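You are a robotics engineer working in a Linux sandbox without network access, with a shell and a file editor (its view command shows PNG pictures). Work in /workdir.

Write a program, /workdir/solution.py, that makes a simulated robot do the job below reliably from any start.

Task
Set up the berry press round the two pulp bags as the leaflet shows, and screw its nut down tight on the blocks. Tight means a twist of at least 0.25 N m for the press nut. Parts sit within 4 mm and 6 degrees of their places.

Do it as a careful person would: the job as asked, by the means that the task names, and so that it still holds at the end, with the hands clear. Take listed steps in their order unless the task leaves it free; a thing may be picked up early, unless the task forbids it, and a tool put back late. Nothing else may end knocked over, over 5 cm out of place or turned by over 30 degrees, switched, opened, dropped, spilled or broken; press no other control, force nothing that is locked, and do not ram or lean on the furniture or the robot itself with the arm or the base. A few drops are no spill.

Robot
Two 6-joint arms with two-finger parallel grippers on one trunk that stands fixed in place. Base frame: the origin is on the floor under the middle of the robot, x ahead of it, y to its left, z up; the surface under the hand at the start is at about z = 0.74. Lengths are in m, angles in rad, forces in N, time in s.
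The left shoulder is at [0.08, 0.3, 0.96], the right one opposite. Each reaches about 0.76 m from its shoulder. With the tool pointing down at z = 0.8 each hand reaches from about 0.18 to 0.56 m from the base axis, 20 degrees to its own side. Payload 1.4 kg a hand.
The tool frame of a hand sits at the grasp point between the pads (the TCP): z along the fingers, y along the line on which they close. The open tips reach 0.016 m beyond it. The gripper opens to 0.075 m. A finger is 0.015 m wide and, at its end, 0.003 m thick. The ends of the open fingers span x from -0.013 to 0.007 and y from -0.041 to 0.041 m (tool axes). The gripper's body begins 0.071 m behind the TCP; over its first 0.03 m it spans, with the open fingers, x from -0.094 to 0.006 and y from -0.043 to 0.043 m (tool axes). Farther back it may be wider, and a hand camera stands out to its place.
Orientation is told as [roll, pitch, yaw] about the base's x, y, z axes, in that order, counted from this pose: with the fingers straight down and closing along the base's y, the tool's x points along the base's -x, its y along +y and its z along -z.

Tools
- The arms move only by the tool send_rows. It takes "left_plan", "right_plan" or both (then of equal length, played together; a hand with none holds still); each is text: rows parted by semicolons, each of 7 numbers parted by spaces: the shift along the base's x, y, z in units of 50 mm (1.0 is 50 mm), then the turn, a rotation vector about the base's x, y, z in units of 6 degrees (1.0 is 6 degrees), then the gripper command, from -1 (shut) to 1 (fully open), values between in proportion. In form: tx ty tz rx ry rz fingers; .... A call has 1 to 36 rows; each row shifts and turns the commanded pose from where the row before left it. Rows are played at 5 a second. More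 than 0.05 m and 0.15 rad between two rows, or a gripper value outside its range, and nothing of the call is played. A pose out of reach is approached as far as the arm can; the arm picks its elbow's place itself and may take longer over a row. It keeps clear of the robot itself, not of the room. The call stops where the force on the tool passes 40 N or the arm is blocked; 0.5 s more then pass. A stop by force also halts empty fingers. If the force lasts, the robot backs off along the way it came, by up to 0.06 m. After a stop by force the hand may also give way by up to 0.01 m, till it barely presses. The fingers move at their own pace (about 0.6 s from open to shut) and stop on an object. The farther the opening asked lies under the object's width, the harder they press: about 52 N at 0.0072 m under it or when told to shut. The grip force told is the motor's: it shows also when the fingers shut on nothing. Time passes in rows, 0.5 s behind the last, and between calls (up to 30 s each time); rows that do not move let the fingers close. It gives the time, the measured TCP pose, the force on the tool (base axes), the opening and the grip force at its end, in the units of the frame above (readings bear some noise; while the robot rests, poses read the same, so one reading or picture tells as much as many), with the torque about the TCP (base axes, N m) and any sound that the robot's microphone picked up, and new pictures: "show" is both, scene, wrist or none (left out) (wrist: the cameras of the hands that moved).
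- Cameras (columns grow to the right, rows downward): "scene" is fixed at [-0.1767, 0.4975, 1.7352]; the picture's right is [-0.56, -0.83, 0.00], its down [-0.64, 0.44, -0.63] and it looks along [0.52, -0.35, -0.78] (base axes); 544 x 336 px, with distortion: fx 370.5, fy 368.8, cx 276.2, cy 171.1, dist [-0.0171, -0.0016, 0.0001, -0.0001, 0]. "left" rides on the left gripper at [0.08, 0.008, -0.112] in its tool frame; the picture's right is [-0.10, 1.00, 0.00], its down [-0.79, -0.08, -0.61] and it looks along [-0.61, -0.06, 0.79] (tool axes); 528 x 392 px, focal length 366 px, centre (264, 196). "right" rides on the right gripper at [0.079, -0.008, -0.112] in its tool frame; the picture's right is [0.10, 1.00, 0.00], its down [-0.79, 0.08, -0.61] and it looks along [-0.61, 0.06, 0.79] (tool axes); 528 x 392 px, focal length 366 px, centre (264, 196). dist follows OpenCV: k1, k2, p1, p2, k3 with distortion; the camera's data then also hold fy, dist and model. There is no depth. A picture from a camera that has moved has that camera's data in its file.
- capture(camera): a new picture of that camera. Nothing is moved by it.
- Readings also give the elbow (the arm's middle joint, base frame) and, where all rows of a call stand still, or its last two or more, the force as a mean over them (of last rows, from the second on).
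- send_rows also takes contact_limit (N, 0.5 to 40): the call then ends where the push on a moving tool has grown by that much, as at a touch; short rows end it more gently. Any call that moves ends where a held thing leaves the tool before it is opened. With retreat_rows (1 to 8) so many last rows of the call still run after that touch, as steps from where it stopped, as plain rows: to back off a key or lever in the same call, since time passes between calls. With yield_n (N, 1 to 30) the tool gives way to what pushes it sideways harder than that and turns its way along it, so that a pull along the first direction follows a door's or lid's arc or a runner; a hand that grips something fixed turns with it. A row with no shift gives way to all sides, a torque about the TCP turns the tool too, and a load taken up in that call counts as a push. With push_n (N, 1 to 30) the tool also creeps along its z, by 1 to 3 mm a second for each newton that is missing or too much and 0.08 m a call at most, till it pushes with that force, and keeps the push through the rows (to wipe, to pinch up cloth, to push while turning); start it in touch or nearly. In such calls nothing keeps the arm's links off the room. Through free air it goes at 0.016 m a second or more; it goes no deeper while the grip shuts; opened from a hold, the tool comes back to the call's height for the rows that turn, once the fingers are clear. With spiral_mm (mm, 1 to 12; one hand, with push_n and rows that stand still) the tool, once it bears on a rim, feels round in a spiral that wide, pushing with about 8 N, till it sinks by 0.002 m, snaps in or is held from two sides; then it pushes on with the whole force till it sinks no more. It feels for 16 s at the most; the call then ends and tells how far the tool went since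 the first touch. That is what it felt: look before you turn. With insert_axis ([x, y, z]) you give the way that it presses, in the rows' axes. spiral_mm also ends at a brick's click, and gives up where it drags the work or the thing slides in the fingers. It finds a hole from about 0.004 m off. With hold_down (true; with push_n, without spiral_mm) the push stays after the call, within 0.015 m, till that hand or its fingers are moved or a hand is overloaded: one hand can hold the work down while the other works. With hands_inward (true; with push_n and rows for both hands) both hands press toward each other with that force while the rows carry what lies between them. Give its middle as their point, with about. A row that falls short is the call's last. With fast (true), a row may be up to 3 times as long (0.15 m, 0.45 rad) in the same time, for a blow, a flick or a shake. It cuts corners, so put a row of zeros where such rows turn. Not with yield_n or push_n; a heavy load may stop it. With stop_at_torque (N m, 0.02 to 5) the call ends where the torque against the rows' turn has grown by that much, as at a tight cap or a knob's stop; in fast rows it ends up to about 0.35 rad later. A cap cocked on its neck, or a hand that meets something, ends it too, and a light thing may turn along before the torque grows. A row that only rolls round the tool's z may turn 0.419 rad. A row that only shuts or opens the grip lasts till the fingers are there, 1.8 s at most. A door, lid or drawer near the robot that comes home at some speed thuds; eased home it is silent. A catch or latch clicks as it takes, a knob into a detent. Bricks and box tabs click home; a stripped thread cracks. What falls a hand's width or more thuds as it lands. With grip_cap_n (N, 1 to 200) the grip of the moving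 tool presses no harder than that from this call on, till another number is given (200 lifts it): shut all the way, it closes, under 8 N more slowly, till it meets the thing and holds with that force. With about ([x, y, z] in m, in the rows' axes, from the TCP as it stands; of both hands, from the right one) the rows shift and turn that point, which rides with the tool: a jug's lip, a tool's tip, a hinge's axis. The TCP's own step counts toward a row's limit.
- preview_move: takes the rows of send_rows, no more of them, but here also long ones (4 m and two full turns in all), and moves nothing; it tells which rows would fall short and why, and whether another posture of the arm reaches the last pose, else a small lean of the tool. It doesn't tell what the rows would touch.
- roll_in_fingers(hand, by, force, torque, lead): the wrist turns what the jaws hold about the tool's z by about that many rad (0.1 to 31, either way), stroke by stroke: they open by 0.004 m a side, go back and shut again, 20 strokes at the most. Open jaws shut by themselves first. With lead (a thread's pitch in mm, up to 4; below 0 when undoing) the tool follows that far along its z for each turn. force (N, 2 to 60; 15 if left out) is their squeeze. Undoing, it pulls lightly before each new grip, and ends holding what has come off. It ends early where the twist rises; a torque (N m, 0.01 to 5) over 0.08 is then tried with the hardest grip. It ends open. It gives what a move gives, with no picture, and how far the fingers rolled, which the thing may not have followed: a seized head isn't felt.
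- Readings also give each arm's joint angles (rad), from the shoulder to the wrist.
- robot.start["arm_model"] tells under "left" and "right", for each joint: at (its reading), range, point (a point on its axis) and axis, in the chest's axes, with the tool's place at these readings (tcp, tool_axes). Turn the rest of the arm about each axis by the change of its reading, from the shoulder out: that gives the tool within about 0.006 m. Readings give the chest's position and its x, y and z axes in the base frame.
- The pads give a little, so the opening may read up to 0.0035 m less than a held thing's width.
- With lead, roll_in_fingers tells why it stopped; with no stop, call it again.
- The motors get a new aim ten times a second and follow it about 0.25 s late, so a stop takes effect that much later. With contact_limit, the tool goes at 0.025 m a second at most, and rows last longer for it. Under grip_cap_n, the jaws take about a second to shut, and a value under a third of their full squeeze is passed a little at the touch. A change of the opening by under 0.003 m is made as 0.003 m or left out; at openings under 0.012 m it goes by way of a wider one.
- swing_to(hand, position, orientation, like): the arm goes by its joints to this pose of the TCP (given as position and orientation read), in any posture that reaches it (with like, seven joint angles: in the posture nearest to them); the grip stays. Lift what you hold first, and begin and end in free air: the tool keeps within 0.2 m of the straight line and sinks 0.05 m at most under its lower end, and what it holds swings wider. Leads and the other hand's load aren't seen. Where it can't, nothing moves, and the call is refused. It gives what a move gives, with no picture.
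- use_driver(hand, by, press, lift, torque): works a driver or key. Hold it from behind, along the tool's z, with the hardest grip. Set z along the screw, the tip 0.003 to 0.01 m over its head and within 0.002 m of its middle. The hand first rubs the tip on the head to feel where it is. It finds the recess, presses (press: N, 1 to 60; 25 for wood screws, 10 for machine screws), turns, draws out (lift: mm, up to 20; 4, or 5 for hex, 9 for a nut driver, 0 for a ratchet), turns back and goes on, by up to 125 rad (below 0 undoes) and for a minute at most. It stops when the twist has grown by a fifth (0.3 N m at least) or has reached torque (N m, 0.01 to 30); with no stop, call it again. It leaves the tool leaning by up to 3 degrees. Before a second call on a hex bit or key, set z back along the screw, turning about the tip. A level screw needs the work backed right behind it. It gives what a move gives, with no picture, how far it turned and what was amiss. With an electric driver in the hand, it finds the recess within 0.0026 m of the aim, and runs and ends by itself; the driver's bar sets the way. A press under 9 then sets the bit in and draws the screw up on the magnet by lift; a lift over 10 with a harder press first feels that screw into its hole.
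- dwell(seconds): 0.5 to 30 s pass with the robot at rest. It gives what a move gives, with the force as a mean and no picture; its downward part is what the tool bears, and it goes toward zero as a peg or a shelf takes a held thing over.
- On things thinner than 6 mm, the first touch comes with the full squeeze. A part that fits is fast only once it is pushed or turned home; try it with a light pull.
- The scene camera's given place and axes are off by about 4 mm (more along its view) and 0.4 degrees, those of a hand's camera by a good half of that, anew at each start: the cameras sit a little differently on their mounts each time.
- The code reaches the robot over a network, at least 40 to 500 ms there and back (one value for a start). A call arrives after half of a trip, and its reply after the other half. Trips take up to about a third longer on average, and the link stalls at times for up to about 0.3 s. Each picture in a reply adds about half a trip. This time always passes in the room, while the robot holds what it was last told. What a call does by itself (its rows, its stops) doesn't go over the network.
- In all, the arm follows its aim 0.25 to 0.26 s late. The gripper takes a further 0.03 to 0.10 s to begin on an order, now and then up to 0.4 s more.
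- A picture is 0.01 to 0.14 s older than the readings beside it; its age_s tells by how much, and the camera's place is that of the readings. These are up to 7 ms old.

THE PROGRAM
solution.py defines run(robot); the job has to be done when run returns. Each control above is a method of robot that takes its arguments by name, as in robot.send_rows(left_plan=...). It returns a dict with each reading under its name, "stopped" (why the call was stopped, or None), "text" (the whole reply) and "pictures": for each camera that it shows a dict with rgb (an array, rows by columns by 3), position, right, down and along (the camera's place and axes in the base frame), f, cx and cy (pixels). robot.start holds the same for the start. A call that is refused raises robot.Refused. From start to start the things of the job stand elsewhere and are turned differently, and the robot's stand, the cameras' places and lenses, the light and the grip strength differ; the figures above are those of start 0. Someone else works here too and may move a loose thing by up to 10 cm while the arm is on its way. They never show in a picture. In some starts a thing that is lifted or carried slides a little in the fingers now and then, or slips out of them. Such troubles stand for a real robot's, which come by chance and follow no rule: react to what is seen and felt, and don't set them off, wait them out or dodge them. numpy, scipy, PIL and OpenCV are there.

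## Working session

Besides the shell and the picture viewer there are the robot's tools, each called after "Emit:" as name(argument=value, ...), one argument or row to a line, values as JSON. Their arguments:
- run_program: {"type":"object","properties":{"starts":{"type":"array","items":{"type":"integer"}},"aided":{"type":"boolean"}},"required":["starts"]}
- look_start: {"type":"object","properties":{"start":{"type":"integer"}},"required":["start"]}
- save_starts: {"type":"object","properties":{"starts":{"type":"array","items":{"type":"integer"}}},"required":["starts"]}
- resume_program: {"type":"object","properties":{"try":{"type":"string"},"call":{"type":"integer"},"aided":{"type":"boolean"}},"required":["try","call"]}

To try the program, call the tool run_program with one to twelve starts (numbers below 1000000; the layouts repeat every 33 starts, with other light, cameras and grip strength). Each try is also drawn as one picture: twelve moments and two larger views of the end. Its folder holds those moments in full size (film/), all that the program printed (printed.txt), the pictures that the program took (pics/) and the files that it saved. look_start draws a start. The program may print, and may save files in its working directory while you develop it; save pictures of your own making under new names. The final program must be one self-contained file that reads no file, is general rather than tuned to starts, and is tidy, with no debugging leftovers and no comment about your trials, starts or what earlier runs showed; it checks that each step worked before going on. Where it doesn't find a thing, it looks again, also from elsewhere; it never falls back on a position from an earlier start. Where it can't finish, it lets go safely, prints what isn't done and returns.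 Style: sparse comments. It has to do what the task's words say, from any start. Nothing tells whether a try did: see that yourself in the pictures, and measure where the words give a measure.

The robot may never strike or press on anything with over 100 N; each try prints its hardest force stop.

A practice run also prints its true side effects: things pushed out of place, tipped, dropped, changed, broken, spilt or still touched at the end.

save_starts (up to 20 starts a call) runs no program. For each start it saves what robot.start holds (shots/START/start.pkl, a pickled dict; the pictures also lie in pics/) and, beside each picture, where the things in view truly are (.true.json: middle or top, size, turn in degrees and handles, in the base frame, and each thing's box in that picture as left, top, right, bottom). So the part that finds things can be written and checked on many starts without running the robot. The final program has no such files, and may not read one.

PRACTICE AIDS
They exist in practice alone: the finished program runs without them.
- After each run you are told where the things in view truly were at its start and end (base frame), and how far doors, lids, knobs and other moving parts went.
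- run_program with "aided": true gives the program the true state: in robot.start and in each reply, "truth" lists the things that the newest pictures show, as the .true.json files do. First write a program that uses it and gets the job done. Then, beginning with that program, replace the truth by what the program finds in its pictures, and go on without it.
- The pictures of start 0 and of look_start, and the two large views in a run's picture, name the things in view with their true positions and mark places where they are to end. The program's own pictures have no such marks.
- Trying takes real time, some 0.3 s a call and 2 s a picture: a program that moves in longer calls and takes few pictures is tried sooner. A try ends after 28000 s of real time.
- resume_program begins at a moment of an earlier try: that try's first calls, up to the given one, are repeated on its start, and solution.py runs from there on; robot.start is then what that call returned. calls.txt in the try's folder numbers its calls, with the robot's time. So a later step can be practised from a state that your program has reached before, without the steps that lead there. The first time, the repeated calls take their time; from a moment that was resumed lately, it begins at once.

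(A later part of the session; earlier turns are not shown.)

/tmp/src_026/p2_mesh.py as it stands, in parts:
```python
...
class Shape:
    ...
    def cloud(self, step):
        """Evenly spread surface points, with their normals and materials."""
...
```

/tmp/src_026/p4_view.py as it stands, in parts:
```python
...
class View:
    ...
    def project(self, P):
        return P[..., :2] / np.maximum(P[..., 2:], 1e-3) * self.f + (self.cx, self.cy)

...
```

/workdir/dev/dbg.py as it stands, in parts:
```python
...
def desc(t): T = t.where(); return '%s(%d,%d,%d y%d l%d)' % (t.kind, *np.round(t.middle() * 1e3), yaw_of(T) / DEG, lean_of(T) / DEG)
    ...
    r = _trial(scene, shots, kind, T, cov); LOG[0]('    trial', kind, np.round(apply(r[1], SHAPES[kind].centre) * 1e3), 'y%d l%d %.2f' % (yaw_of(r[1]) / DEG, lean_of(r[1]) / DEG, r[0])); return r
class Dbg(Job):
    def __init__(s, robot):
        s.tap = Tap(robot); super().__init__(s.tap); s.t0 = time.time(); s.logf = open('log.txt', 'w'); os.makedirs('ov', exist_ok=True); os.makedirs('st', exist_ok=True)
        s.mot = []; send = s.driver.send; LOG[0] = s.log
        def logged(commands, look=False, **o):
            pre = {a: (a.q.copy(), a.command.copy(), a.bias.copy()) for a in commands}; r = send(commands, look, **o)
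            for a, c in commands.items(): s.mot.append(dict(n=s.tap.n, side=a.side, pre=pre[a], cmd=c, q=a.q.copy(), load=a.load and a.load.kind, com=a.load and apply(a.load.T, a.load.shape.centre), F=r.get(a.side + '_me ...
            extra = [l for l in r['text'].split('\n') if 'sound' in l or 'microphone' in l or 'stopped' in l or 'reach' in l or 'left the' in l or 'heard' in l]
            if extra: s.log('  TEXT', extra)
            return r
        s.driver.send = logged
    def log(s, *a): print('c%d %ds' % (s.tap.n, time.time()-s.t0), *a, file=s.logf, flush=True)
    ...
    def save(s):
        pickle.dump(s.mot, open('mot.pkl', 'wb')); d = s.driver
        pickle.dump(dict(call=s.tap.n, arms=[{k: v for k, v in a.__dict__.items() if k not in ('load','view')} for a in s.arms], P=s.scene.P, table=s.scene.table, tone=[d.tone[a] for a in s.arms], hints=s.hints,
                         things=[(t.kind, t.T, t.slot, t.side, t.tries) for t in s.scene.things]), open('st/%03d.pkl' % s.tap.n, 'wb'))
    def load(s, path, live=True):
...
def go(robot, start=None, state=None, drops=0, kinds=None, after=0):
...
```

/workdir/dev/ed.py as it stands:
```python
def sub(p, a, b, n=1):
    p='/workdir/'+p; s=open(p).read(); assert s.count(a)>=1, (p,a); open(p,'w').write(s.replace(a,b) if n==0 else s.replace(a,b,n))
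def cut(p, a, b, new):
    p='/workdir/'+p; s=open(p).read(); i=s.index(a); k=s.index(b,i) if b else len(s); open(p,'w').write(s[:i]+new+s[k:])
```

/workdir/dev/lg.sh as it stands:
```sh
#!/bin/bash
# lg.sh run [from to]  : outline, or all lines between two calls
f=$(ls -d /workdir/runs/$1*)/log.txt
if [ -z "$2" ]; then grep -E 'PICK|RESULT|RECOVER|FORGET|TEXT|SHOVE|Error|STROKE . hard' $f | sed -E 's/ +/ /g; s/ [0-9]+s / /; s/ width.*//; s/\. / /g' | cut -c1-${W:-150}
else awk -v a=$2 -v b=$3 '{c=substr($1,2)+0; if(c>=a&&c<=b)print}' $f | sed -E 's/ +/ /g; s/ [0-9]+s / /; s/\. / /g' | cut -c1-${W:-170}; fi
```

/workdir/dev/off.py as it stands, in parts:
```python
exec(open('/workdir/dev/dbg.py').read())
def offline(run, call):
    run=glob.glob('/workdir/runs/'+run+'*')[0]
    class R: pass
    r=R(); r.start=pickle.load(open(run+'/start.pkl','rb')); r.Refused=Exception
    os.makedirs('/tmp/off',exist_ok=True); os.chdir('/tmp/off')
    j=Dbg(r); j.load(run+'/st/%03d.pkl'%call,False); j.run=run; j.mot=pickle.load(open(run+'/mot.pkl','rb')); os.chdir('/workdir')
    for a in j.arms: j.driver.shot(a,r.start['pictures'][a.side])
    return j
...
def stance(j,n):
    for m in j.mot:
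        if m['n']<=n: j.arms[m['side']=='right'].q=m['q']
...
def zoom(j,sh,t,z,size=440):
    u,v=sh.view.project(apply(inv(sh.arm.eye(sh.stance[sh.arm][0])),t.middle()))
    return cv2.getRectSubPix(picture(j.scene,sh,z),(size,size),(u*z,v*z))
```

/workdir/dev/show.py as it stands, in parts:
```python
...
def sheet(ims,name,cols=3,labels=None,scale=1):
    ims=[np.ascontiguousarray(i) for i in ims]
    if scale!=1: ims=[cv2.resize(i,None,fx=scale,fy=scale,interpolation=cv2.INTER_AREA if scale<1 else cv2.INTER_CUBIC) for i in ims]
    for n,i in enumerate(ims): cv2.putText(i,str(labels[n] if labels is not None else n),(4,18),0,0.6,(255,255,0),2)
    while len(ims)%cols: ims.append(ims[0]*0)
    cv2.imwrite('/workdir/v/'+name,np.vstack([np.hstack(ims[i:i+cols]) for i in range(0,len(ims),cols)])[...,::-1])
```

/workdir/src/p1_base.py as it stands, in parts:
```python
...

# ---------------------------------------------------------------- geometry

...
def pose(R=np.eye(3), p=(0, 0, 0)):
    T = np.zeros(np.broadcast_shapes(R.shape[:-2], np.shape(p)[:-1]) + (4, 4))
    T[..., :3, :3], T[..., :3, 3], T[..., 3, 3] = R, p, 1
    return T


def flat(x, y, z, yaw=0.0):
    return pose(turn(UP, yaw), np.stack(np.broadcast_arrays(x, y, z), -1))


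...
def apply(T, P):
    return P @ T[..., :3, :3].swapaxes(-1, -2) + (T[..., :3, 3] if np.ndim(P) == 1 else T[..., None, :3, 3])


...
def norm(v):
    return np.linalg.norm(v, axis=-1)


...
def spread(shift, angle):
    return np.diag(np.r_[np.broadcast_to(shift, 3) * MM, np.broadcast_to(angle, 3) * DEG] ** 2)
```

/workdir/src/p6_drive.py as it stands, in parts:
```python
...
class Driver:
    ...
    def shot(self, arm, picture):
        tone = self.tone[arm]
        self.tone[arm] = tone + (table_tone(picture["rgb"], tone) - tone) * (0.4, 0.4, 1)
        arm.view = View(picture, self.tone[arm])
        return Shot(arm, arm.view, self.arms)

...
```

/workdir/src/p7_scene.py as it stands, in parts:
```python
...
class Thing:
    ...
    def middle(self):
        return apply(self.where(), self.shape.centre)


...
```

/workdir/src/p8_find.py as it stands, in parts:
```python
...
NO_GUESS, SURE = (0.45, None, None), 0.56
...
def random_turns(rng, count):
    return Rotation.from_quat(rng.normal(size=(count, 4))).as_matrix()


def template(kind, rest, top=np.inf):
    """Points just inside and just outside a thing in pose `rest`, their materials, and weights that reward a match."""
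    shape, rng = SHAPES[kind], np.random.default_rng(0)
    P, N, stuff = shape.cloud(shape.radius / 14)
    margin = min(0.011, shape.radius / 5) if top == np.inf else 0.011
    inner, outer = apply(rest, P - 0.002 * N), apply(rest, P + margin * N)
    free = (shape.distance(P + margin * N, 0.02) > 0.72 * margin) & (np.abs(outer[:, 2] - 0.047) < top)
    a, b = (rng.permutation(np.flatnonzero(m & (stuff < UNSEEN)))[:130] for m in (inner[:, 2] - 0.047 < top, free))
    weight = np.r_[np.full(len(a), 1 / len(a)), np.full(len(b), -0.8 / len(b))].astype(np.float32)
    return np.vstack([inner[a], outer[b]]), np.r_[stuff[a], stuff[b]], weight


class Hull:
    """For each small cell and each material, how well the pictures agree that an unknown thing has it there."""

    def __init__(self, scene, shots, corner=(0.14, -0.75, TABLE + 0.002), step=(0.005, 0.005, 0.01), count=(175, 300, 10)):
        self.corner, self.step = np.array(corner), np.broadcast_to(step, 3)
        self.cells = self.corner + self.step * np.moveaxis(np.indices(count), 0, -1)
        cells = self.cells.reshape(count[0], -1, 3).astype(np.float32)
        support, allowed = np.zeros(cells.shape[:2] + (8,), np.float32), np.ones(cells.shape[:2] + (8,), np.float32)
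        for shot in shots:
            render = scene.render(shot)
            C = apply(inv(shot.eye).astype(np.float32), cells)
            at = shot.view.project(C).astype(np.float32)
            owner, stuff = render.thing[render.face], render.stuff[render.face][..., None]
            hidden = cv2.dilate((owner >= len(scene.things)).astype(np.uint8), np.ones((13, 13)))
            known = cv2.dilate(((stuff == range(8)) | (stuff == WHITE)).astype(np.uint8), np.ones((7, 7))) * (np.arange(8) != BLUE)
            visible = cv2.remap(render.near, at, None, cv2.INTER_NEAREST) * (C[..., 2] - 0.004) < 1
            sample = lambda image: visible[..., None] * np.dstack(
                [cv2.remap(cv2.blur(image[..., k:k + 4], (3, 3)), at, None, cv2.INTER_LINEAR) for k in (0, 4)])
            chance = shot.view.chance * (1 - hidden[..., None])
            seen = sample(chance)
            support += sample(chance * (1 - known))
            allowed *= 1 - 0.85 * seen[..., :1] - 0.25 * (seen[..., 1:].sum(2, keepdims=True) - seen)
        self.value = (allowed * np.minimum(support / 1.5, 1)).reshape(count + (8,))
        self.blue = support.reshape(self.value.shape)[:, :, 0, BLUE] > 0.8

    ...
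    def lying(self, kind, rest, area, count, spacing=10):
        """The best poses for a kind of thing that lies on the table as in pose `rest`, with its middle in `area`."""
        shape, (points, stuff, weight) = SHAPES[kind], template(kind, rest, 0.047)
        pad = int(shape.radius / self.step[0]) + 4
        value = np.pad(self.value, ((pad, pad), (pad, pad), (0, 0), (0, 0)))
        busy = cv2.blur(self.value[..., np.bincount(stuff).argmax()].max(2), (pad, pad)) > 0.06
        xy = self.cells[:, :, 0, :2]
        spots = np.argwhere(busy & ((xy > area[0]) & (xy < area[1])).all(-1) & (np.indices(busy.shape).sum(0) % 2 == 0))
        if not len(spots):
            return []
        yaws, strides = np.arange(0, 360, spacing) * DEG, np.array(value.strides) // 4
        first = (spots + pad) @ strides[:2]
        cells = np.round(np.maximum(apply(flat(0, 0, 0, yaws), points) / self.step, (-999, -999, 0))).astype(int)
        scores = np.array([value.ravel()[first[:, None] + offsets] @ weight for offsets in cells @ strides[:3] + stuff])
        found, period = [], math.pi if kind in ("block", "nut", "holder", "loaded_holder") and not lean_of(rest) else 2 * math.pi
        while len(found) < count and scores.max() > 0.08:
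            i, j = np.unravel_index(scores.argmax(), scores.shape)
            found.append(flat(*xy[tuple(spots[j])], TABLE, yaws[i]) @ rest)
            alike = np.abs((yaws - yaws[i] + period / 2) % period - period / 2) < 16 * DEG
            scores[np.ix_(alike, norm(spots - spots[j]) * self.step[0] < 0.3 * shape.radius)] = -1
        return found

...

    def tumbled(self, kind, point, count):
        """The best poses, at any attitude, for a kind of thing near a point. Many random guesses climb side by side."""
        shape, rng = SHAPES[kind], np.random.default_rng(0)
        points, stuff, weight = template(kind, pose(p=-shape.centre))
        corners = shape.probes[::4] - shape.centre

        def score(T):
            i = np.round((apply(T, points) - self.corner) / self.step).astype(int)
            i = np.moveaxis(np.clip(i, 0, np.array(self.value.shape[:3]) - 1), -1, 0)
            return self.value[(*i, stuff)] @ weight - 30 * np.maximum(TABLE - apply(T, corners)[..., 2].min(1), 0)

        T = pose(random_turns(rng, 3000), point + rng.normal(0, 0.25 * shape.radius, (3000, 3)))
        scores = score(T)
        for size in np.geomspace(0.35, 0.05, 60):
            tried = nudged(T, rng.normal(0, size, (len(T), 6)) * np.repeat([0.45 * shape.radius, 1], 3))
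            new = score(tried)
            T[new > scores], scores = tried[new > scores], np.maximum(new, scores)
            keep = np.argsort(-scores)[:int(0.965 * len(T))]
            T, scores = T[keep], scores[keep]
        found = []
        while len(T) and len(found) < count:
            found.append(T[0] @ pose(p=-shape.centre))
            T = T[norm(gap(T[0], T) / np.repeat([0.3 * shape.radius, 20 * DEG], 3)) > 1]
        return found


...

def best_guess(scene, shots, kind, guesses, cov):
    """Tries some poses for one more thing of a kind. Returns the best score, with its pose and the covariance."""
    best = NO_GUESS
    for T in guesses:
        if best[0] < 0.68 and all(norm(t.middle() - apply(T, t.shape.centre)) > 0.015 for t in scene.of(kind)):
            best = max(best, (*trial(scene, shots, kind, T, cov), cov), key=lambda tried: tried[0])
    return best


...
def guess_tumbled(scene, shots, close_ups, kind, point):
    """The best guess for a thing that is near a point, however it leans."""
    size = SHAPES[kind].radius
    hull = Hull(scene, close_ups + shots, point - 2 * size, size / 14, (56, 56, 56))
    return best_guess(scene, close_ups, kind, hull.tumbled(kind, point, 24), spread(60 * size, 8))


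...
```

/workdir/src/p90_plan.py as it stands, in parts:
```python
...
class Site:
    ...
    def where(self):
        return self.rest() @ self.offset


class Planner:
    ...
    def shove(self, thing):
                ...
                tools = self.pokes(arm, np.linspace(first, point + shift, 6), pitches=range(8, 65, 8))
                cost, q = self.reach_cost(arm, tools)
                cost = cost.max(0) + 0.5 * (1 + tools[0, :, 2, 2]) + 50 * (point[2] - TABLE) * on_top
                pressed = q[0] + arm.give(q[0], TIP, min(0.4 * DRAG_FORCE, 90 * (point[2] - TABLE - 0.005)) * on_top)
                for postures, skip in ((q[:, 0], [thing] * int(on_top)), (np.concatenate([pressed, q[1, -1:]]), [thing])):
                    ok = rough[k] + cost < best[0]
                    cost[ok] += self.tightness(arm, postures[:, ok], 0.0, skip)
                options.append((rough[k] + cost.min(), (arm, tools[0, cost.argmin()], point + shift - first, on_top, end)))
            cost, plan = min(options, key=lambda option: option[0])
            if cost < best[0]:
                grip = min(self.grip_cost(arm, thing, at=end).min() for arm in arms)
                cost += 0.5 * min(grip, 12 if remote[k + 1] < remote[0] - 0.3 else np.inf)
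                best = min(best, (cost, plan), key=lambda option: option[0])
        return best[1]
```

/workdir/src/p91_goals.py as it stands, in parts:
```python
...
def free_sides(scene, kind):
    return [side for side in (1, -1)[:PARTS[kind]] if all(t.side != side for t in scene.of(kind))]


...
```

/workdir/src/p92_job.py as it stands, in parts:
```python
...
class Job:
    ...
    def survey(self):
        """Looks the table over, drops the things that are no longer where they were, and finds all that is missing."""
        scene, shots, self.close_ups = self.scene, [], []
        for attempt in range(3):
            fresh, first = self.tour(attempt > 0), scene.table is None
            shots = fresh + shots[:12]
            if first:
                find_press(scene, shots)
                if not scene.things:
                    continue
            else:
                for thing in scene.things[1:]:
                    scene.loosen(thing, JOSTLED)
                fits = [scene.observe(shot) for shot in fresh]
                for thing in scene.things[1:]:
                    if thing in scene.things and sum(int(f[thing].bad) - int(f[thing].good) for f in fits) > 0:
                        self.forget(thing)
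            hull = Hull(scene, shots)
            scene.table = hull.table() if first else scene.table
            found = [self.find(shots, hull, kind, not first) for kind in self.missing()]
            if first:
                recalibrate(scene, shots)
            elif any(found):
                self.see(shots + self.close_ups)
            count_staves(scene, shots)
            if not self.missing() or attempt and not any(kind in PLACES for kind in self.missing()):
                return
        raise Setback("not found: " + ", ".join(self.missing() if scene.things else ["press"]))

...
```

View /workdir/v/a.png

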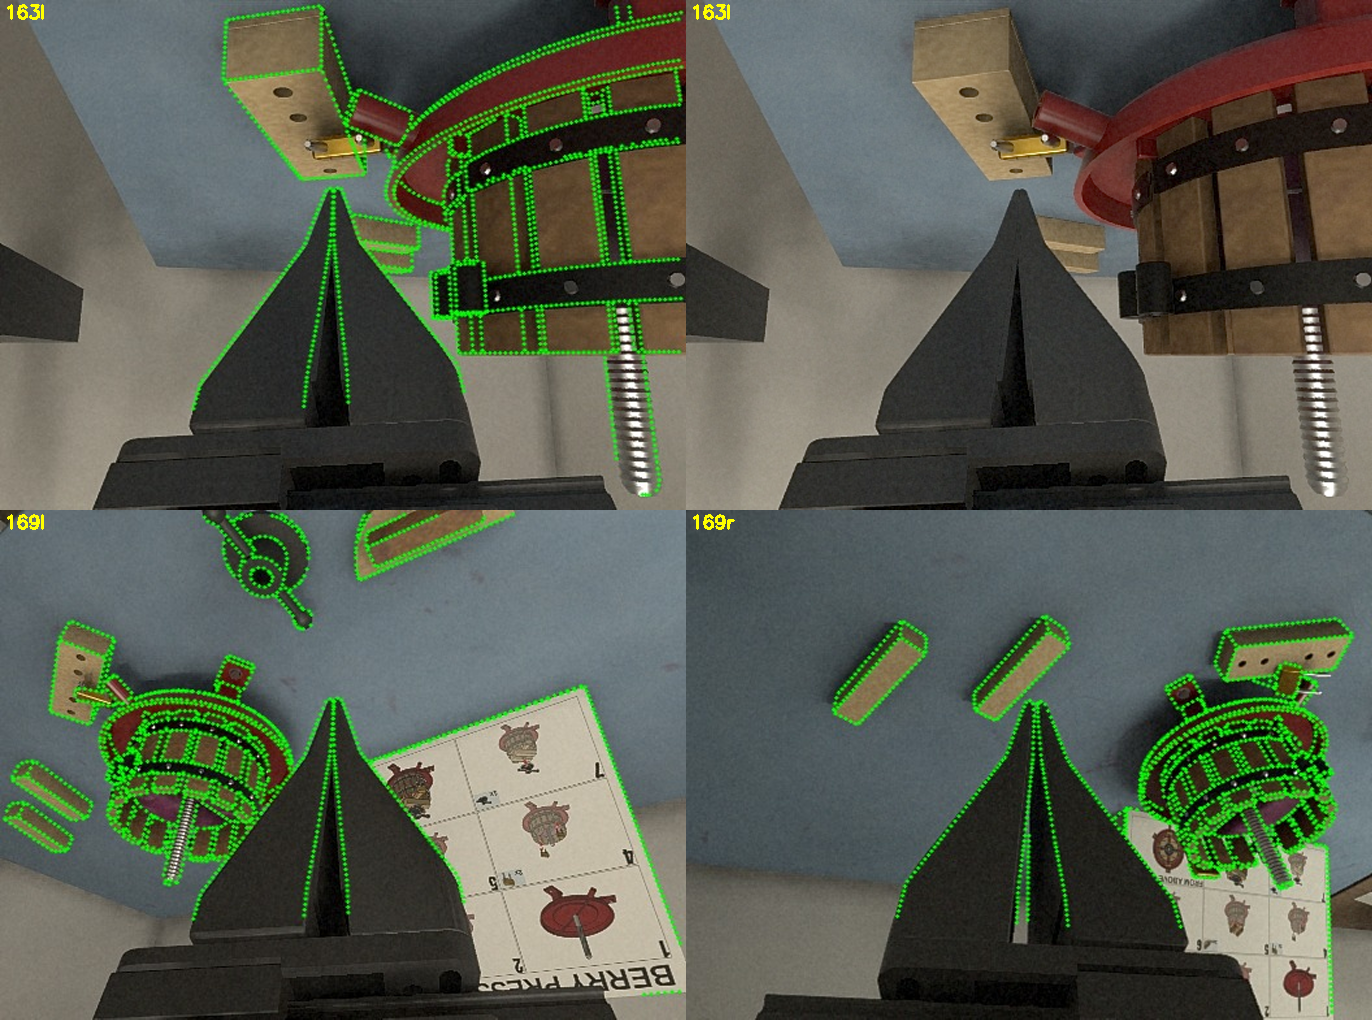

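```bash
cd /workdir && cat > /tmp/e.py <<'EOF'
exec(open('/workdir/dev/ed.py').read())
cut('src/p8_find.py', 'def template', 'class Hull', '''def template(kind, rest, fine=False):
    """Points just inside and just outside a thing in pose `rest`, their materials, and weights that reward a match."""
    shape, rng = SHAPES[kind], np.random.default_rng(0)
    P, N, stuff = shape.cloud(shape.radius / 14)
    margin = shape.radius / 6 if fine else 0.011
    inner, outer = apply(rest, P - 0.002 * N), apply(rest, P + margin * N)
    wanted = lambda points: fine | (stuff < UNSEEN) & (points[:, 2] > -0.002) & (points[:, 2] < 0.094)
    free = shape.distance(P + margin * N, 0.02) > 0.72 * margin
    a, b = (rng.permutation(np.flatnonzero(m))[:130] for m in (wanted(inner), wanted(outer) & free))
    weight = np.r_[np.full(len(a), 1 / len(a)), np.full(len(b), -0.8 / len(b))].astype(np.float32)
    return np.vstack([inner[a], outer[b]]), np.minimum(np.r_[stuff[a], stuff[b]], UNSEEN), weight


''')
sub('src/p8_find.py', 'template(kind, rest, 0.047)', 'template(kind, rest)')
sub('src/p8_find.py', 'template(kind, pose(p=-shape.centre))', 'template(kind, pose(p=-shape.centre), True)')
sub('src/p8_find.py', '''has it there."""
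''', '''has it there.

    Steel has no colour of its own: the last channel stands for anything greyish.
    """
''')
sub('src/p8_find.py', '''            seen = sample(chance)
            support += sample(chance * (1 - known))
            allowed *= 1 - 0.85 * seen[..., :1] - 0.25 * (seen[..., 1:].sum(2, keepdims=True) - seen)
''', '''            seen, new = sample(chance), sample(chance * (1 - known))
            coloured = seen[..., 1:].sum(2, keepdims=True)
            for found in (seen, new):
                found[..., UNSEEN] = found[..., DARK:].sum(2)
            support += new
            allowed *= 1 - 0.85 * seen[..., :1] - 0.25 * (coloured - seen)
''')
cut('src/p8_find.py', '''    def tumbled(self''', '''        T = pose(random_turns(rng, 3000)''', '''    def depth(self, things):
        """How deep each cell lies in the table or in one of some things."""
        clouds = [(t.where(), *t.shape.cloud(0.003)[:2]) for t in things]
        P, N = np.vstack([apply(T, P) for T, P, _ in clouds]), np.vstack([N @ T[:3, :3].T for T, _, N in clouds])
        distance, k = cKDTree(P).query(self.cells, eps=0.2, distance_upper_bound=0.015)
        k = np.minimum(k, len(P) - 1)
        return np.maximum(((P[k] - self.cells) * N[k]).sum(-1) * np.isfinite(distance), TABLE - self.cells[..., 2])

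    def tumbled(self, kind, point, things, count):
        """The best poses, at any attitude, for a kind of thing near a point. Many random guesses climb side by side."""
        shape, rng = SHAPES[kind], np.random.default_rng(0)
        points, stuff, weight = template(kind, pose(p=-shape.centre), True)
        value = self.value - np.clip(self.depth(things) / 0.002 - 1, 0, 2)[..., None] * np.sign(weight).max()

        def score(T):
            i = np.round((apply(T, points) - self.corner) / self.step).astype(int)
            i = np.moveaxis(np.clip(i, 0, np.array(self.value.shape[:3]) - 1), -1, 0)
            return self.value[(*i, stuff)] @ weight - overlap[tuple(i)] @ np.maximum(weight, 0)

''')
sub('src/p8_find.py', '''value = self.value - np.clip(self.depth(things) / 0.002 - 1, 0, 2)[..., None] * np.sign(weight).max()''', '''overlap = np.clip(self.depth(things) / 0.002 - 0.5, 0, 2)''')
sub('src/p8_find.py', 'hull.tumbled(kind, point, 24)', 'hull.tumbled(kind, point, scene.things, 24)')
sub('dev/dbg.py', '''class Dbg(Job):''', '''_gt = guess_tumbled; JOB = [None]
def packed(shots): return [(sh.arm.side, {a.side: v for a, v in sh.stance.items()}, dict(rgb=sh.view.rgb, f=sh.view.f, cx=sh.view.cx, cy=sh.view.cy)) for sh in shots]
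def guess_tumbled(scene, shots, close_ups, kind, point):
    j = JOB[0]; j.save(); pickle.dump((packed(shots), packed(close_ups), kind, point), open('st/tumbled%03d.pkl' % j.tap.n, 'wb'))
    r = _gt(scene, shots, close_ups, kind, point); j.log('TEXT TUMBLED', kind, point, len(close_ups), '%.2f' % r[0]); return r
class Dbg(Job):''')
sub('dev/dbg.py', '''LOG[0] = s.log''', '''LOG[0] = s.log; JOB[0] = s''')
EOF
python3 /tmp/e.py; cat > solution.py <<'EOF'
exec(open('/workdir/dev/dbg.py').read())
def run(robot):
    Dbg.install=lambda s,k: 1/0
    go(robot,'/workdir/runs/026_start105/start.pkl','/workdir/runs/026_start105/st/147.pkl')
EOF
cat > dev/t16.py <<'EOF'
exec(open('/workdir/dev/off.py').read())
def unpack(j,L):
    out=[]
    for side,st,pic in L:
        for a in j.arms: a.q,a.opening=st[a.side]
        out.append(j.driver.shot(j.arms[side=='right'],pic))
    return out
def case(run,call,show=True):
    j=offline(run,call); A,B,kind,point=pickle.load(open(j.run+'/st/tumbled%03d.pkl'%call,'rb')); A,B=unpack(j,A),unpack(j,B)
    while len(j.scene.of(kind))>=PARTS[kind]: j.scene.things.remove(j.scene.of(kind)[-1])
    sc=[]; LOG[0]=lambda *a: sc.append(a[-1].split()[-1]); t0=time.time()
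    r=_gt(j.scene,A,B,kind,point); print(run,call,kind,point,' '.join(sc),'%.0fs'%(time.time()-t0))
    t=j.scene.add(kind,r[1] if r[1] is not None else pose(p=point),spread(1,1)); print(desc(t))
    return j,A,B,t,[zoom(j,sh,t,2 if kind=='staple' else 1,300) for sh in B]
if __name__=='__main__':
    ims=[]
    for a in sys.argv[1:]:
        run,call=a.split(':'); im=case(run,int(call))[-1]; ims+=(im+[np.zeros((300,300,3),np.uint8)]*4)[:4]
    sheet(ims,'a.png',4)
EOF
```

```text
(no output)
```

Emit:
resume_program(
  try="026_start105",
  call=147,
)

```text
start 105: the program ran to its end; ended at 547 s after 16 calls; force stops 0; side effects: none; picture: runs/031_start105/film.png
truly, at the start (base frame, m): pulp bag middle [0.433, -0.135, 0.771], turned 79.0 degrees; basket half middle [0.643, -0.121, 0.787], turned -61.0 degrees; half-round board middle [0.388, 0.352, 0.758], turned 174.0 degrees; press block middle [0.466, -0.244, 0.753], turned -15.0 degrees; pulp bag middle [0.542, 0.165, 0.771], turned -62.0 degrees; basket half middle [0.438, 0.475, 0.787], turned 95.0 degrees; half-round board middle [0.294, 0.373, 0.758], turned 178.0 degrees; press block middle [0.515, -0.364, 0.753], turned 160.0 degrees; press nut middle [0.355, 0.231, 0.758], turned -180.0 degrees; staple holder middle [0.353, -0.012, 0.754], turned -63.0 degrees; leaflet middle [0.733, 0.211, 0.873], turned -90.0 degrees
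truly, at the end (base frame, m): pulp bag middle [0.489, 0.064, 0.816], turned 88.0 degrees; basket half middle [0.492, -0.009, 0.827], turned -90.0 degrees; brass staple middle [0.575, 0.03, 0.857], turned -85.0 degrees; half-round board middle [0.388, 0.352, 0.758], turned 174.0 degrees; press block middle [0.466, -0.244, 0.753], turned -15.0 degrees; pulp bag middle [0.49, -0.004, 0.816], turned -87.0 degrees; basket half middle [0.49, 0.069, 0.827], turned 90.0 degrees; brass staple middle [0.364, 0.012, 0.78], turned -150.0 degrees; half-round board middle [0.294, 0.373, 0.758], turned 178.0 degrees; press block middle [0.515, -0.364, 0.753], turned 160.0 degrees; press nut middle [0.355, 0.231, 0.758], turned -180.0 degrees; staple holder middle [0.353, -0.012, 0.754], turned -63.0 degrees
CRASH Traceback (most recent call last):
  File "<string>", line 115, in go
  File "/workdir/src/p92_job.py", line 430, in work
    self.install(kinds[0])
    ~~~~~~~~~~~~^^^^^^^^^^
  File "solution.py", line 3, in <lambda>
    Dbg.install=lambda s,k: 1/0
                            ~^~
ZeroDivisionError: division by zero
```

```bash
cd /workdir && export OMP_NUM_THREADS=1 OPENBLAS_NUM_THREADS=1; dev/lg.sh 031_start105 | head; ls runs/031_start105/st; python3 dev/t16.py 031_start105:163
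```

```text
c149 RECOVER 
c163 TEXT TUMBLED staple [0.364 0.002 0.774] 4 0.66
ZeroDivisionError: division by zero
157.pkl
163.pkl
tour157.pkl
tumbled163.pkl
031_start105 163 staple [0.364 0.002 0.774] 0.31 0.30 0.34 0.36 0.31 0.35 0.33 0.43 0.30 0.32 0.29 0.65 0.28 0.35 0.32 0.34 0.53 0.36 0.30 0.33 0.34 0.26 0.35 0.38 8s
staple(361,12,780 y-150 l111)
```

View /workdir/v/a.png

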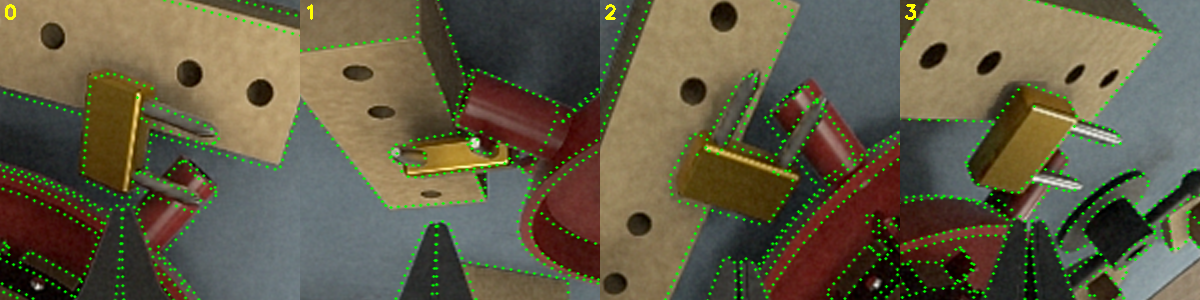

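```bash
cd /workdir && sed -i 's/scene.things, 24)/scene.things, 40)/' src/p8_find.py; cat > solution.py <<'EOF'
exec(open('/workdir/dev/dbg.py').read())
def run(robot): go(robot,'/workdir/runs/026_start105/start.pkl','/workdir/runs/026_start105/st/147.pkl',3,['board','block','nut'])
EOF
```

```text
(no output)
```

Emit:
resume_program(
  try="026_start105",
  call=147,
)

```text
start 105: the program ran to its end; ended at 1367 s after 168 calls; force stops 0; side effects: none; picture: runs/032_start105/film.png
truly, at the start (base frame, m): pulp bag middle [0.433, -0.135, 0.771], turned 79.0 degrees; basket half middle [0.643, -0.121, 0.787], turned -61.0 degrees; half-round board middle [0.388, 0.352, 0.758], turned 174.0 degrees; press block middle [0.466, -0.244, 0.753], turned -15.0 degrees; pulp bag middle [0.542, 0.165, 0.771], turned -62.0 degrees; basket half middle [0.438, 0.475, 0.787], turned 95.0 degrees; half-round board middle [0.294, 0.373, 0.758], turned 178.0 degrees; press block middle [0.515, -0.364, 0.753], turned 160.0 degrees; press nut middle [0.355, 0.231, 0.758], turned -180.0 degrees; staple holder middle [0.353, -0.012, 0.754], turned -63.0 degrees; leaflet middle [0.733, 0.211, 0.873], turned -90.0 degrees
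truly, at the end (base frame, m): pulp bag middle [0.489, 0.064, 0.816], turned 88.0 degrees; basket half middle [0.492, -0.009, 0.827], turned -90.0 degrees; brass staple middle [0.575, 0.03, 0.857], turned -85.0 degrees; half-round board middle [0.489, 0.068, 0.865], turned 93.0 degrees; press block middle [0.466, -0.244, 0.753], turned -15.0 degrees; pulp bag middle [0.49, -0.004, 0.816], turned -87.0 degrees; basket half middle [0.49, 0.07, 0.827], turned 90.0 degrees; brass staple middle [0.408, 0.03, 0.857], turned -87.0 degrees; half-round board middle [0.294, 0.373, 0.758], turned 178.0 degrees; press block middle [0.515, -0.364, 0.753], turned 160.0 degrees; press nut middle [0.355, 0.231, 0.758], turned -180.0 degrees; staple holder middle [0.353, -0.012, 0.754], turned -63.0 degrees
drop board(488,67,912 y88 l0)
Setback: the board slipped.
Setback: not found: bag.
Setback: no way to move a bag was found.
Setback: no way to move a bag was found.
Setback: no way to move a bag was found.
Not done: a bag is not in its place; a board is not in its place; a block is not in its place; a block is not in its place; a nut is not in its place; the nut is not tight.
misfits bag 0.77 sta 0.65 hal 0.06 hal 0.46 sta 0.50 boa 0.63 | real 1091s
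```

```bash
cd /workdir && dev/lg.sh 032_start105
```

```text
c149 RECOVER 
c163 TEXT TUMBLED staple [0.364 0.002 0.774] 4 0.45
c166 TEXT TUMBLED staple [0.292 0.61 0.902] 2 0.45
c178 TEXT TUMBLED staple [0.372 0.01 0.766] 4 0.64
c178 SHOVE-UPRIGHT staple(361,11,781 y-149 l112)
c178 PICK staple(361,11,781 y-149 l112) left grip [ 14 -10 6.] tilt 115
c188 SHOVED True staple(499,327,757 y-68 l96)
c188 FORGET staple(499,327,757 y-68 l96)
c201 TEXT TUMBLED staple [0.508 0.33 0.75 ] 4 0.59
c201 PICK staple(498,323,745 y117 l91) left grip [ 0 14 36.] tilt 84
c221 RESULT staple [0.4 -0.4 -0.5|-0.3 0.1 0.0] misfit 0.19
c221 PICK board(391,351,758 y173 l0) left grip [34 22 34.] tilt 49
c228 TEXT DROP board(488,67,912 y88 l0)
c230 FORGET board(490,65,913 y88 l0)
c230 RECOVER the board slipped
c237 FORGET bag(487,61,817 y86 l2)
c243 TEXT TUMBLED bag [0.532 0.066 0.814] 4 0.45
c249 TEXT TUMBLED bag [ 0.492 -0.006 0.878] 4 0.45
c259 TEXT TUMBLED bag [0.524 0.058 0.822] 2 0.45
c269 TEXT TUMBLED bag [0.524 0.05 0.83 ] 2 0.45
c269 RECOVER the board slipped
c279 TEXT TUMBLED bag [0.524 0.05 0.83 ] 2 0.45
c289 TEXT TUMBLED bag [0.524 0.058 0.822] 2 0.45
c299 TEXT TUMBLED bag [0.524 0.058 0.822] 2 0.56
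c299 SHOVE-UPRIGHT bag(512,62,788 y-86 l88)
c299 SHOVED False bag(512,62,788 y-86 l88)
c299 RECOVER no way to move a bag was found
c305 SHOVE-UPRIGHT bag(512,62,788 y-86 l88)
c305 SHOVED False bag(512,62,788 y-86 l88)
c305 RECOVER no way to move a bag was found
c313 SHOVE-UPRIGHT bag(512,62,788 y-86 l88)
c313 SHOVED False bag(512,62,788 y-86 l88)
```

```bash
cd /workdir && export OMP_NUM_THREADS=1 OPENBLAS_NUM_THREADS=1; cat > /tmp/b.py <<'EOF'
exec(open('/workdir/dev/t16.py').read().split("if __name__")[0])
j,A,B,t,_=case('032_start105',178); T0=t.T; j.scene.things.remove(t)
ims=[]
for call in (163,):
    j=offline('032_start105',call); A,B,kind,point=pickle.load(open(j.run+'/st/tumbled%03d.pkl'%call,'rb')); A,B=unpack(j,A),unpack(j,B)
    size=SHAPES[kind].radius
    for name,S in (('all',B+A),('near',B)):
        h=Hull(j.scene,S,point-2*size,size/14,(56,56,56))
        C=h.tumbled(kind,point,j.scene.things,40)
        c=pose(p=(0,0,0.034))
        print(name,' '.join('%d/%d'%(norm(gap(T0@c,T@c)[:3])*1e3,min(norm(gap(T0@F,T)[3:]) for F in flat(0,0,0,np.array([0,math.pi])))/DEG) for T in C))
        for m in (BRASS,UNSEEN): ims.append(cv2.resize(np.dstack([(np.hstack([h.value[...,m].max(a) for a in (2,1,0)])*255).clip(0,255).astype(np.uint8)]*3),(600,200),interpolation=0))
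    t=j.scene.add(kind,T0,spread(1,1)); row=[];row2=[]
    for sh in B:
        u,v=sh.view.project(apply(inv(sh.eye),t.middle()))
        row.append(cv2.resize(cv2.getRectSubPix(sh.view.rgb,(100,100),(u,v)),(200,200))); row2.append(cv2.resize(cv2.getRectSubPix((sh.view.chance[...,[BRASS,WOOD,BLUE]]*255).astype(np.uint8),(100,100),(u,v)),(200,200)))
    ims+=[np.hstack(row[:3]),np.hstack(row2[:3])]
sheet(ims,'a.png',2)
EOF
python3 /tmp/b.py
```

```text
032_start105 178 staple [0.372 0.01  0.766] 0.36 0.30 0.36 0.37 0.30 0.32 0.37 0.41 0.33 0.41 0.32 0.36 0.32 0.44 0.35 0.32 0.32 0.38 0.35 0.26 0.32 0.43 0.25 0.31 0.29 0.34 0.31 0.31 0.38 0.32 0.34 0.30 0.33 0.34 0.28 0.34 0.30 0.31 0.46 0.37 9s
staple(370,7,767 y41 l34)
all 6/140 7/133 10/38 12/65 10/80 8/86 14/82 10/118 15/68 3/129 7/142 9/105 3/143 7/98 5/102 9/54 11/128 7/76 7/83 5/40 5/98 16/48 6/152 16/88 6/34 9/114 6/87 7/105 2/146 13/101 12/117 10/93 10/90 12/149 14/123 8/35 3/165 10/85 6/127 3/145
near 1/120 5/124 1/141 4/102 2/147 5/110 3/140 6/126 2/104 6/102 4/138 2/135 3/142 12/95 5/98 2/133 5/118 6/101 1/88 5/111 3/147 5/116 3/137 6/132 5/125 12/93 4/31 6/132 10/135 3/14 6/105 9/140 4/123 3/149 10/34 6/136 5/140 4/162 10/99 12/103
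```

View /workdir/v/a.png

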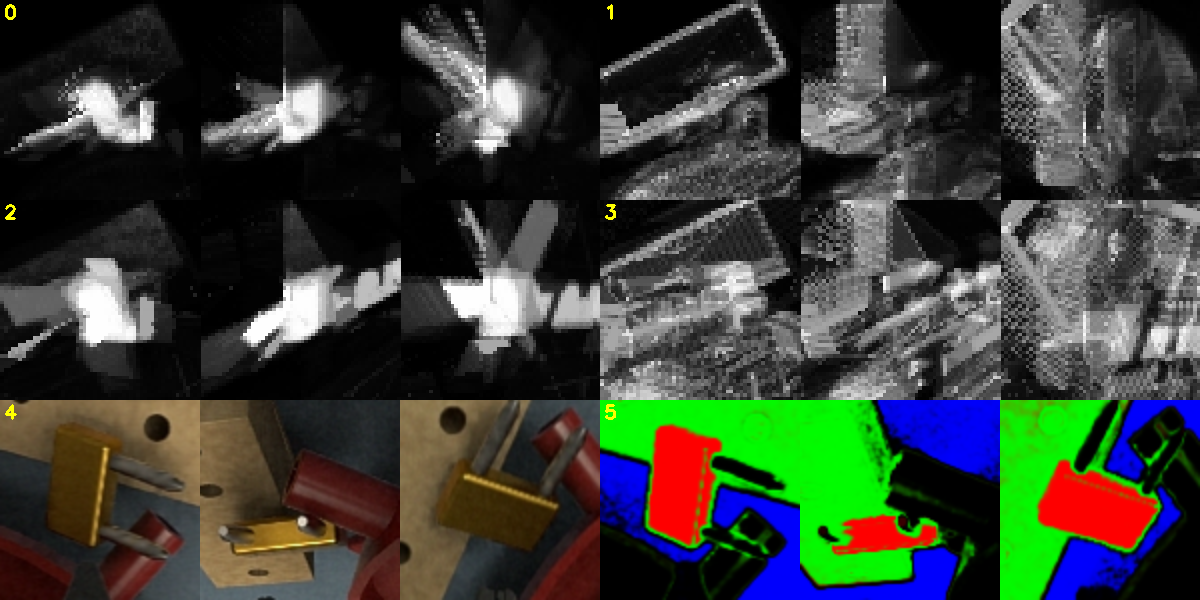

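```bash
cd /workdir && cat > /tmp/e.py <<'EOF'
exec(open('/workdir/dev/ed.py').read())
cut('src/p8_find.py', '''            seen, new = sample(chance)''', '''        self.value = (allowed''', '''            support += sample(chance * (1 - known)) @ alike
            allowed *= 1 - sample(chance) @ veto
''')
sub('src/p8_find.py', '''count=(175, 300, 10)):
''', '''count=(175, 300, 10), foreign=()):
        alike, veto = np.eye(8, dtype=np.float32), np.full((8, 8), 0.25, np.float32)
        alike[DARK:, UNSEEN], veto[list(foreign)], veto[BLUE] = 1, 0.7, 0.85
        veto *= 1 - alike
''')
sub('src/p8_find.py', '''    hull = Hull(scene, close_ups + shots, point - 2 * size, size / 14, (56, 56, 56))''', '''    hull = Hull(scene, close_ups + shots * (len(close_ups) < 3), point - 2 * size, size / 14, (56, 56, 56), set(range(DARK)) - set(SHAPES[kind].stuff))''')
sub('src/p92_job.py', '''                for thing in scene.things[1:]:
                    if thing in scene.things and sum(''', '''                enclosed = scene.of("bag") * (not free_sides(scene, "half"))
                for thing in scene.things[1:]:
                    if thing in scene.things and thing not in enclosed and sum(''')
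EOF
python3 /tmp/e.py; export OMP_NUM_THREADS=1 OPENBLAS_NUM_THREADS=1; python3 dev/t16.py 031_start105:163 032_start105:163 032_start105:178 032_start105:201
```

```text
031_start105 163 staple [0.364 0.002 0.774] 0.58 0.30 0.38 0.36 0.35 0.37 0.35 0.31 0.34 0.38 0.33 0.65 0.36 0.33 0.37 0.28 0.33 0.34 0.36 0.37 0.33 0.34 0.46 0.33 0.32 0.53 0.32 0.39 0.34 0.31 0.35 0.25 0.31 0.34 0.32 0.24 0.32 0.37 0.44 0.21 9s
staple(361,12,781 y-149 l112)
032_start105 163 staple [0.364 0.002 0.774] 0.38 0.34 0.32 0.34 0.62 0.38 0.24 0.32 0.31 0.32 0.41 0.35 0.35 0.37 0.30 0.31 0.35 0.38 0.36 0.34 0.38 0.33 0.34 0.32 0.61 0.37 0.30 0.42 0.65 0.28 0.40 0.33 0.40 0.24 0.30 0.29 0.39 0.22 0.37 0.57 8s
staple(361,12,780 y-150 l110)
032_start105 178 staple [0.372 0.01  0.766] 0.36 0.39 0.36 0.50 0.47 0.45 0.47 0.55 0.34 0.29 0.35 0.38 0.50 0.30 0.35 0.32 0.35 0.37 0.31 0.31 0.25 0.24 0.30 0.44 0.30 0.39 0.34 0.69 6s
staple(361,12,780 y-149 l110)
032_start105 201 staple [0.508 0.33  0.75 ] 0.62 0.60 0.50 0.38 0.44 0.35 0.32 0.33 0.36 0.36 0.27 0.33 0.38 0.32 0.58 0.33 0.33 0.32 0.62 0.34 0.31 0.33 0.45 0.42 0.31 0.28 0.30 0.34 0.28 0.47 0.31 0.33 0.32 0.36 0.31 0.23 0.37 0.27 0.27 0.34 5s
staple(500,325,744 y116 l91)
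```

```bash
cd /workdir && cat > /tmp/e.py <<'EOF'
exec(open('/workdir/dev/ed.py').read())
sub('src/p8_find.py', '''    return best_guess(scene, close_ups, kind, hull.tumbled(kind, point, scene.things, 40), spread(60 * size, 8))
''', '''    best = best_guess(scene, close_ups, kind, hull.tumbled(kind, point, scene.things, 40), spread(60 * size, 8))
    return best if best is NO_GUESS else better(best, best_guess(scene, close_ups, kind, [best[1]], best[2]))
''')
sub('src/p8_find.py', '''def best_guess(''', '''def better(*options):
    return max(options, key=lambda option: option[0])


def best_guess(''')
import re
for f in ('p8_find','p92_job','p90_plan'):
    p='/workdir/src/%s.py'%f; s=open(p).read()
    s=re.sub(r'best = max\(best, (.*), key=lambda \w+: \w+\[0\]\)', r'best = better(best, \1)', s)
    s=re.sub(r'max\((tried|tries), key=lambda \w+: \w+\[0\]\)', r'better(*\1)', s)
    s=re.sub(r'best = min\(best, (.*), key=lambda \w+: \w+\[0\]\)', r'best = cheaper(best, \1)', s)
    s=s.replace('min(options, key=lambda option: option[0])','cheaper(*options)')
    open(p,'w').write(s)
sub('src/p8_find.py', '''def better(*options):
    return max(options, key=lambda option: option[0])


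''', '')
sub('src/p1_base.py', '''# ---------------------------------------------------------------- geometry''', '''def better(*options):
    return max(options, key=lambda option: option[0])


def cheaper(*options):
    return min(options, key=lambda option: option[0])


# ---------------------------------------------------------------- geometry''')
EOF
python3 /tmp/e.py; grep -n "better(\|cheaper(" src/*.py | cut -c1-170; cat > solution.py <<'EOF'
exec(open('/workdir/dev/dbg.py').read())
def run(robot): go(robot,drops=2)
EOF
```

```text
src/p1_base.py:28:def better(*options):
src/p1_base.py:32:def cheaper(*options):
src/p8_find.py:218:            best = better(best, (*trial(scene, shots, kind, T, cov), cov))
src/p8_find.py:229:            best = better(best, best_guess(scene, shots, kind, guesses, cov))
src/p8_find.py:238:    return best if best is NO_GUESS else better(best, best_guess(scene, close_ups, kind, [best[1]], best[2]))
src/p8_find.py:247:        score, T = better(*tried)
src/p90_plan.py:247:                    best = cheaper(best, stop)
src/p90_plan.py:310:            best = better(best, (len(edge["points"]) if edge else 0, q))
src/p90_plan.py:371:                    best = cheaper(best, (cost.min(), (arm, grips.T[k], grips.width[k], T[near[cost.argmin()]])))
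src/p90_plan.py:436:            cost, plan = cheaper(*options)
src/p90_plan.py:440:                best = cheaper(best, (cost, plan))
src/p92_job.py:96:        _, fit, state = better(*tries)
src/p92_job.py:175:                best = better(best, guess_lying(scene, close_ups, hull, kind, hints))
src/p92_job.py:177:                    best = better(best, guess_tumbled(scene, shots, close_ups, kind, point))
```

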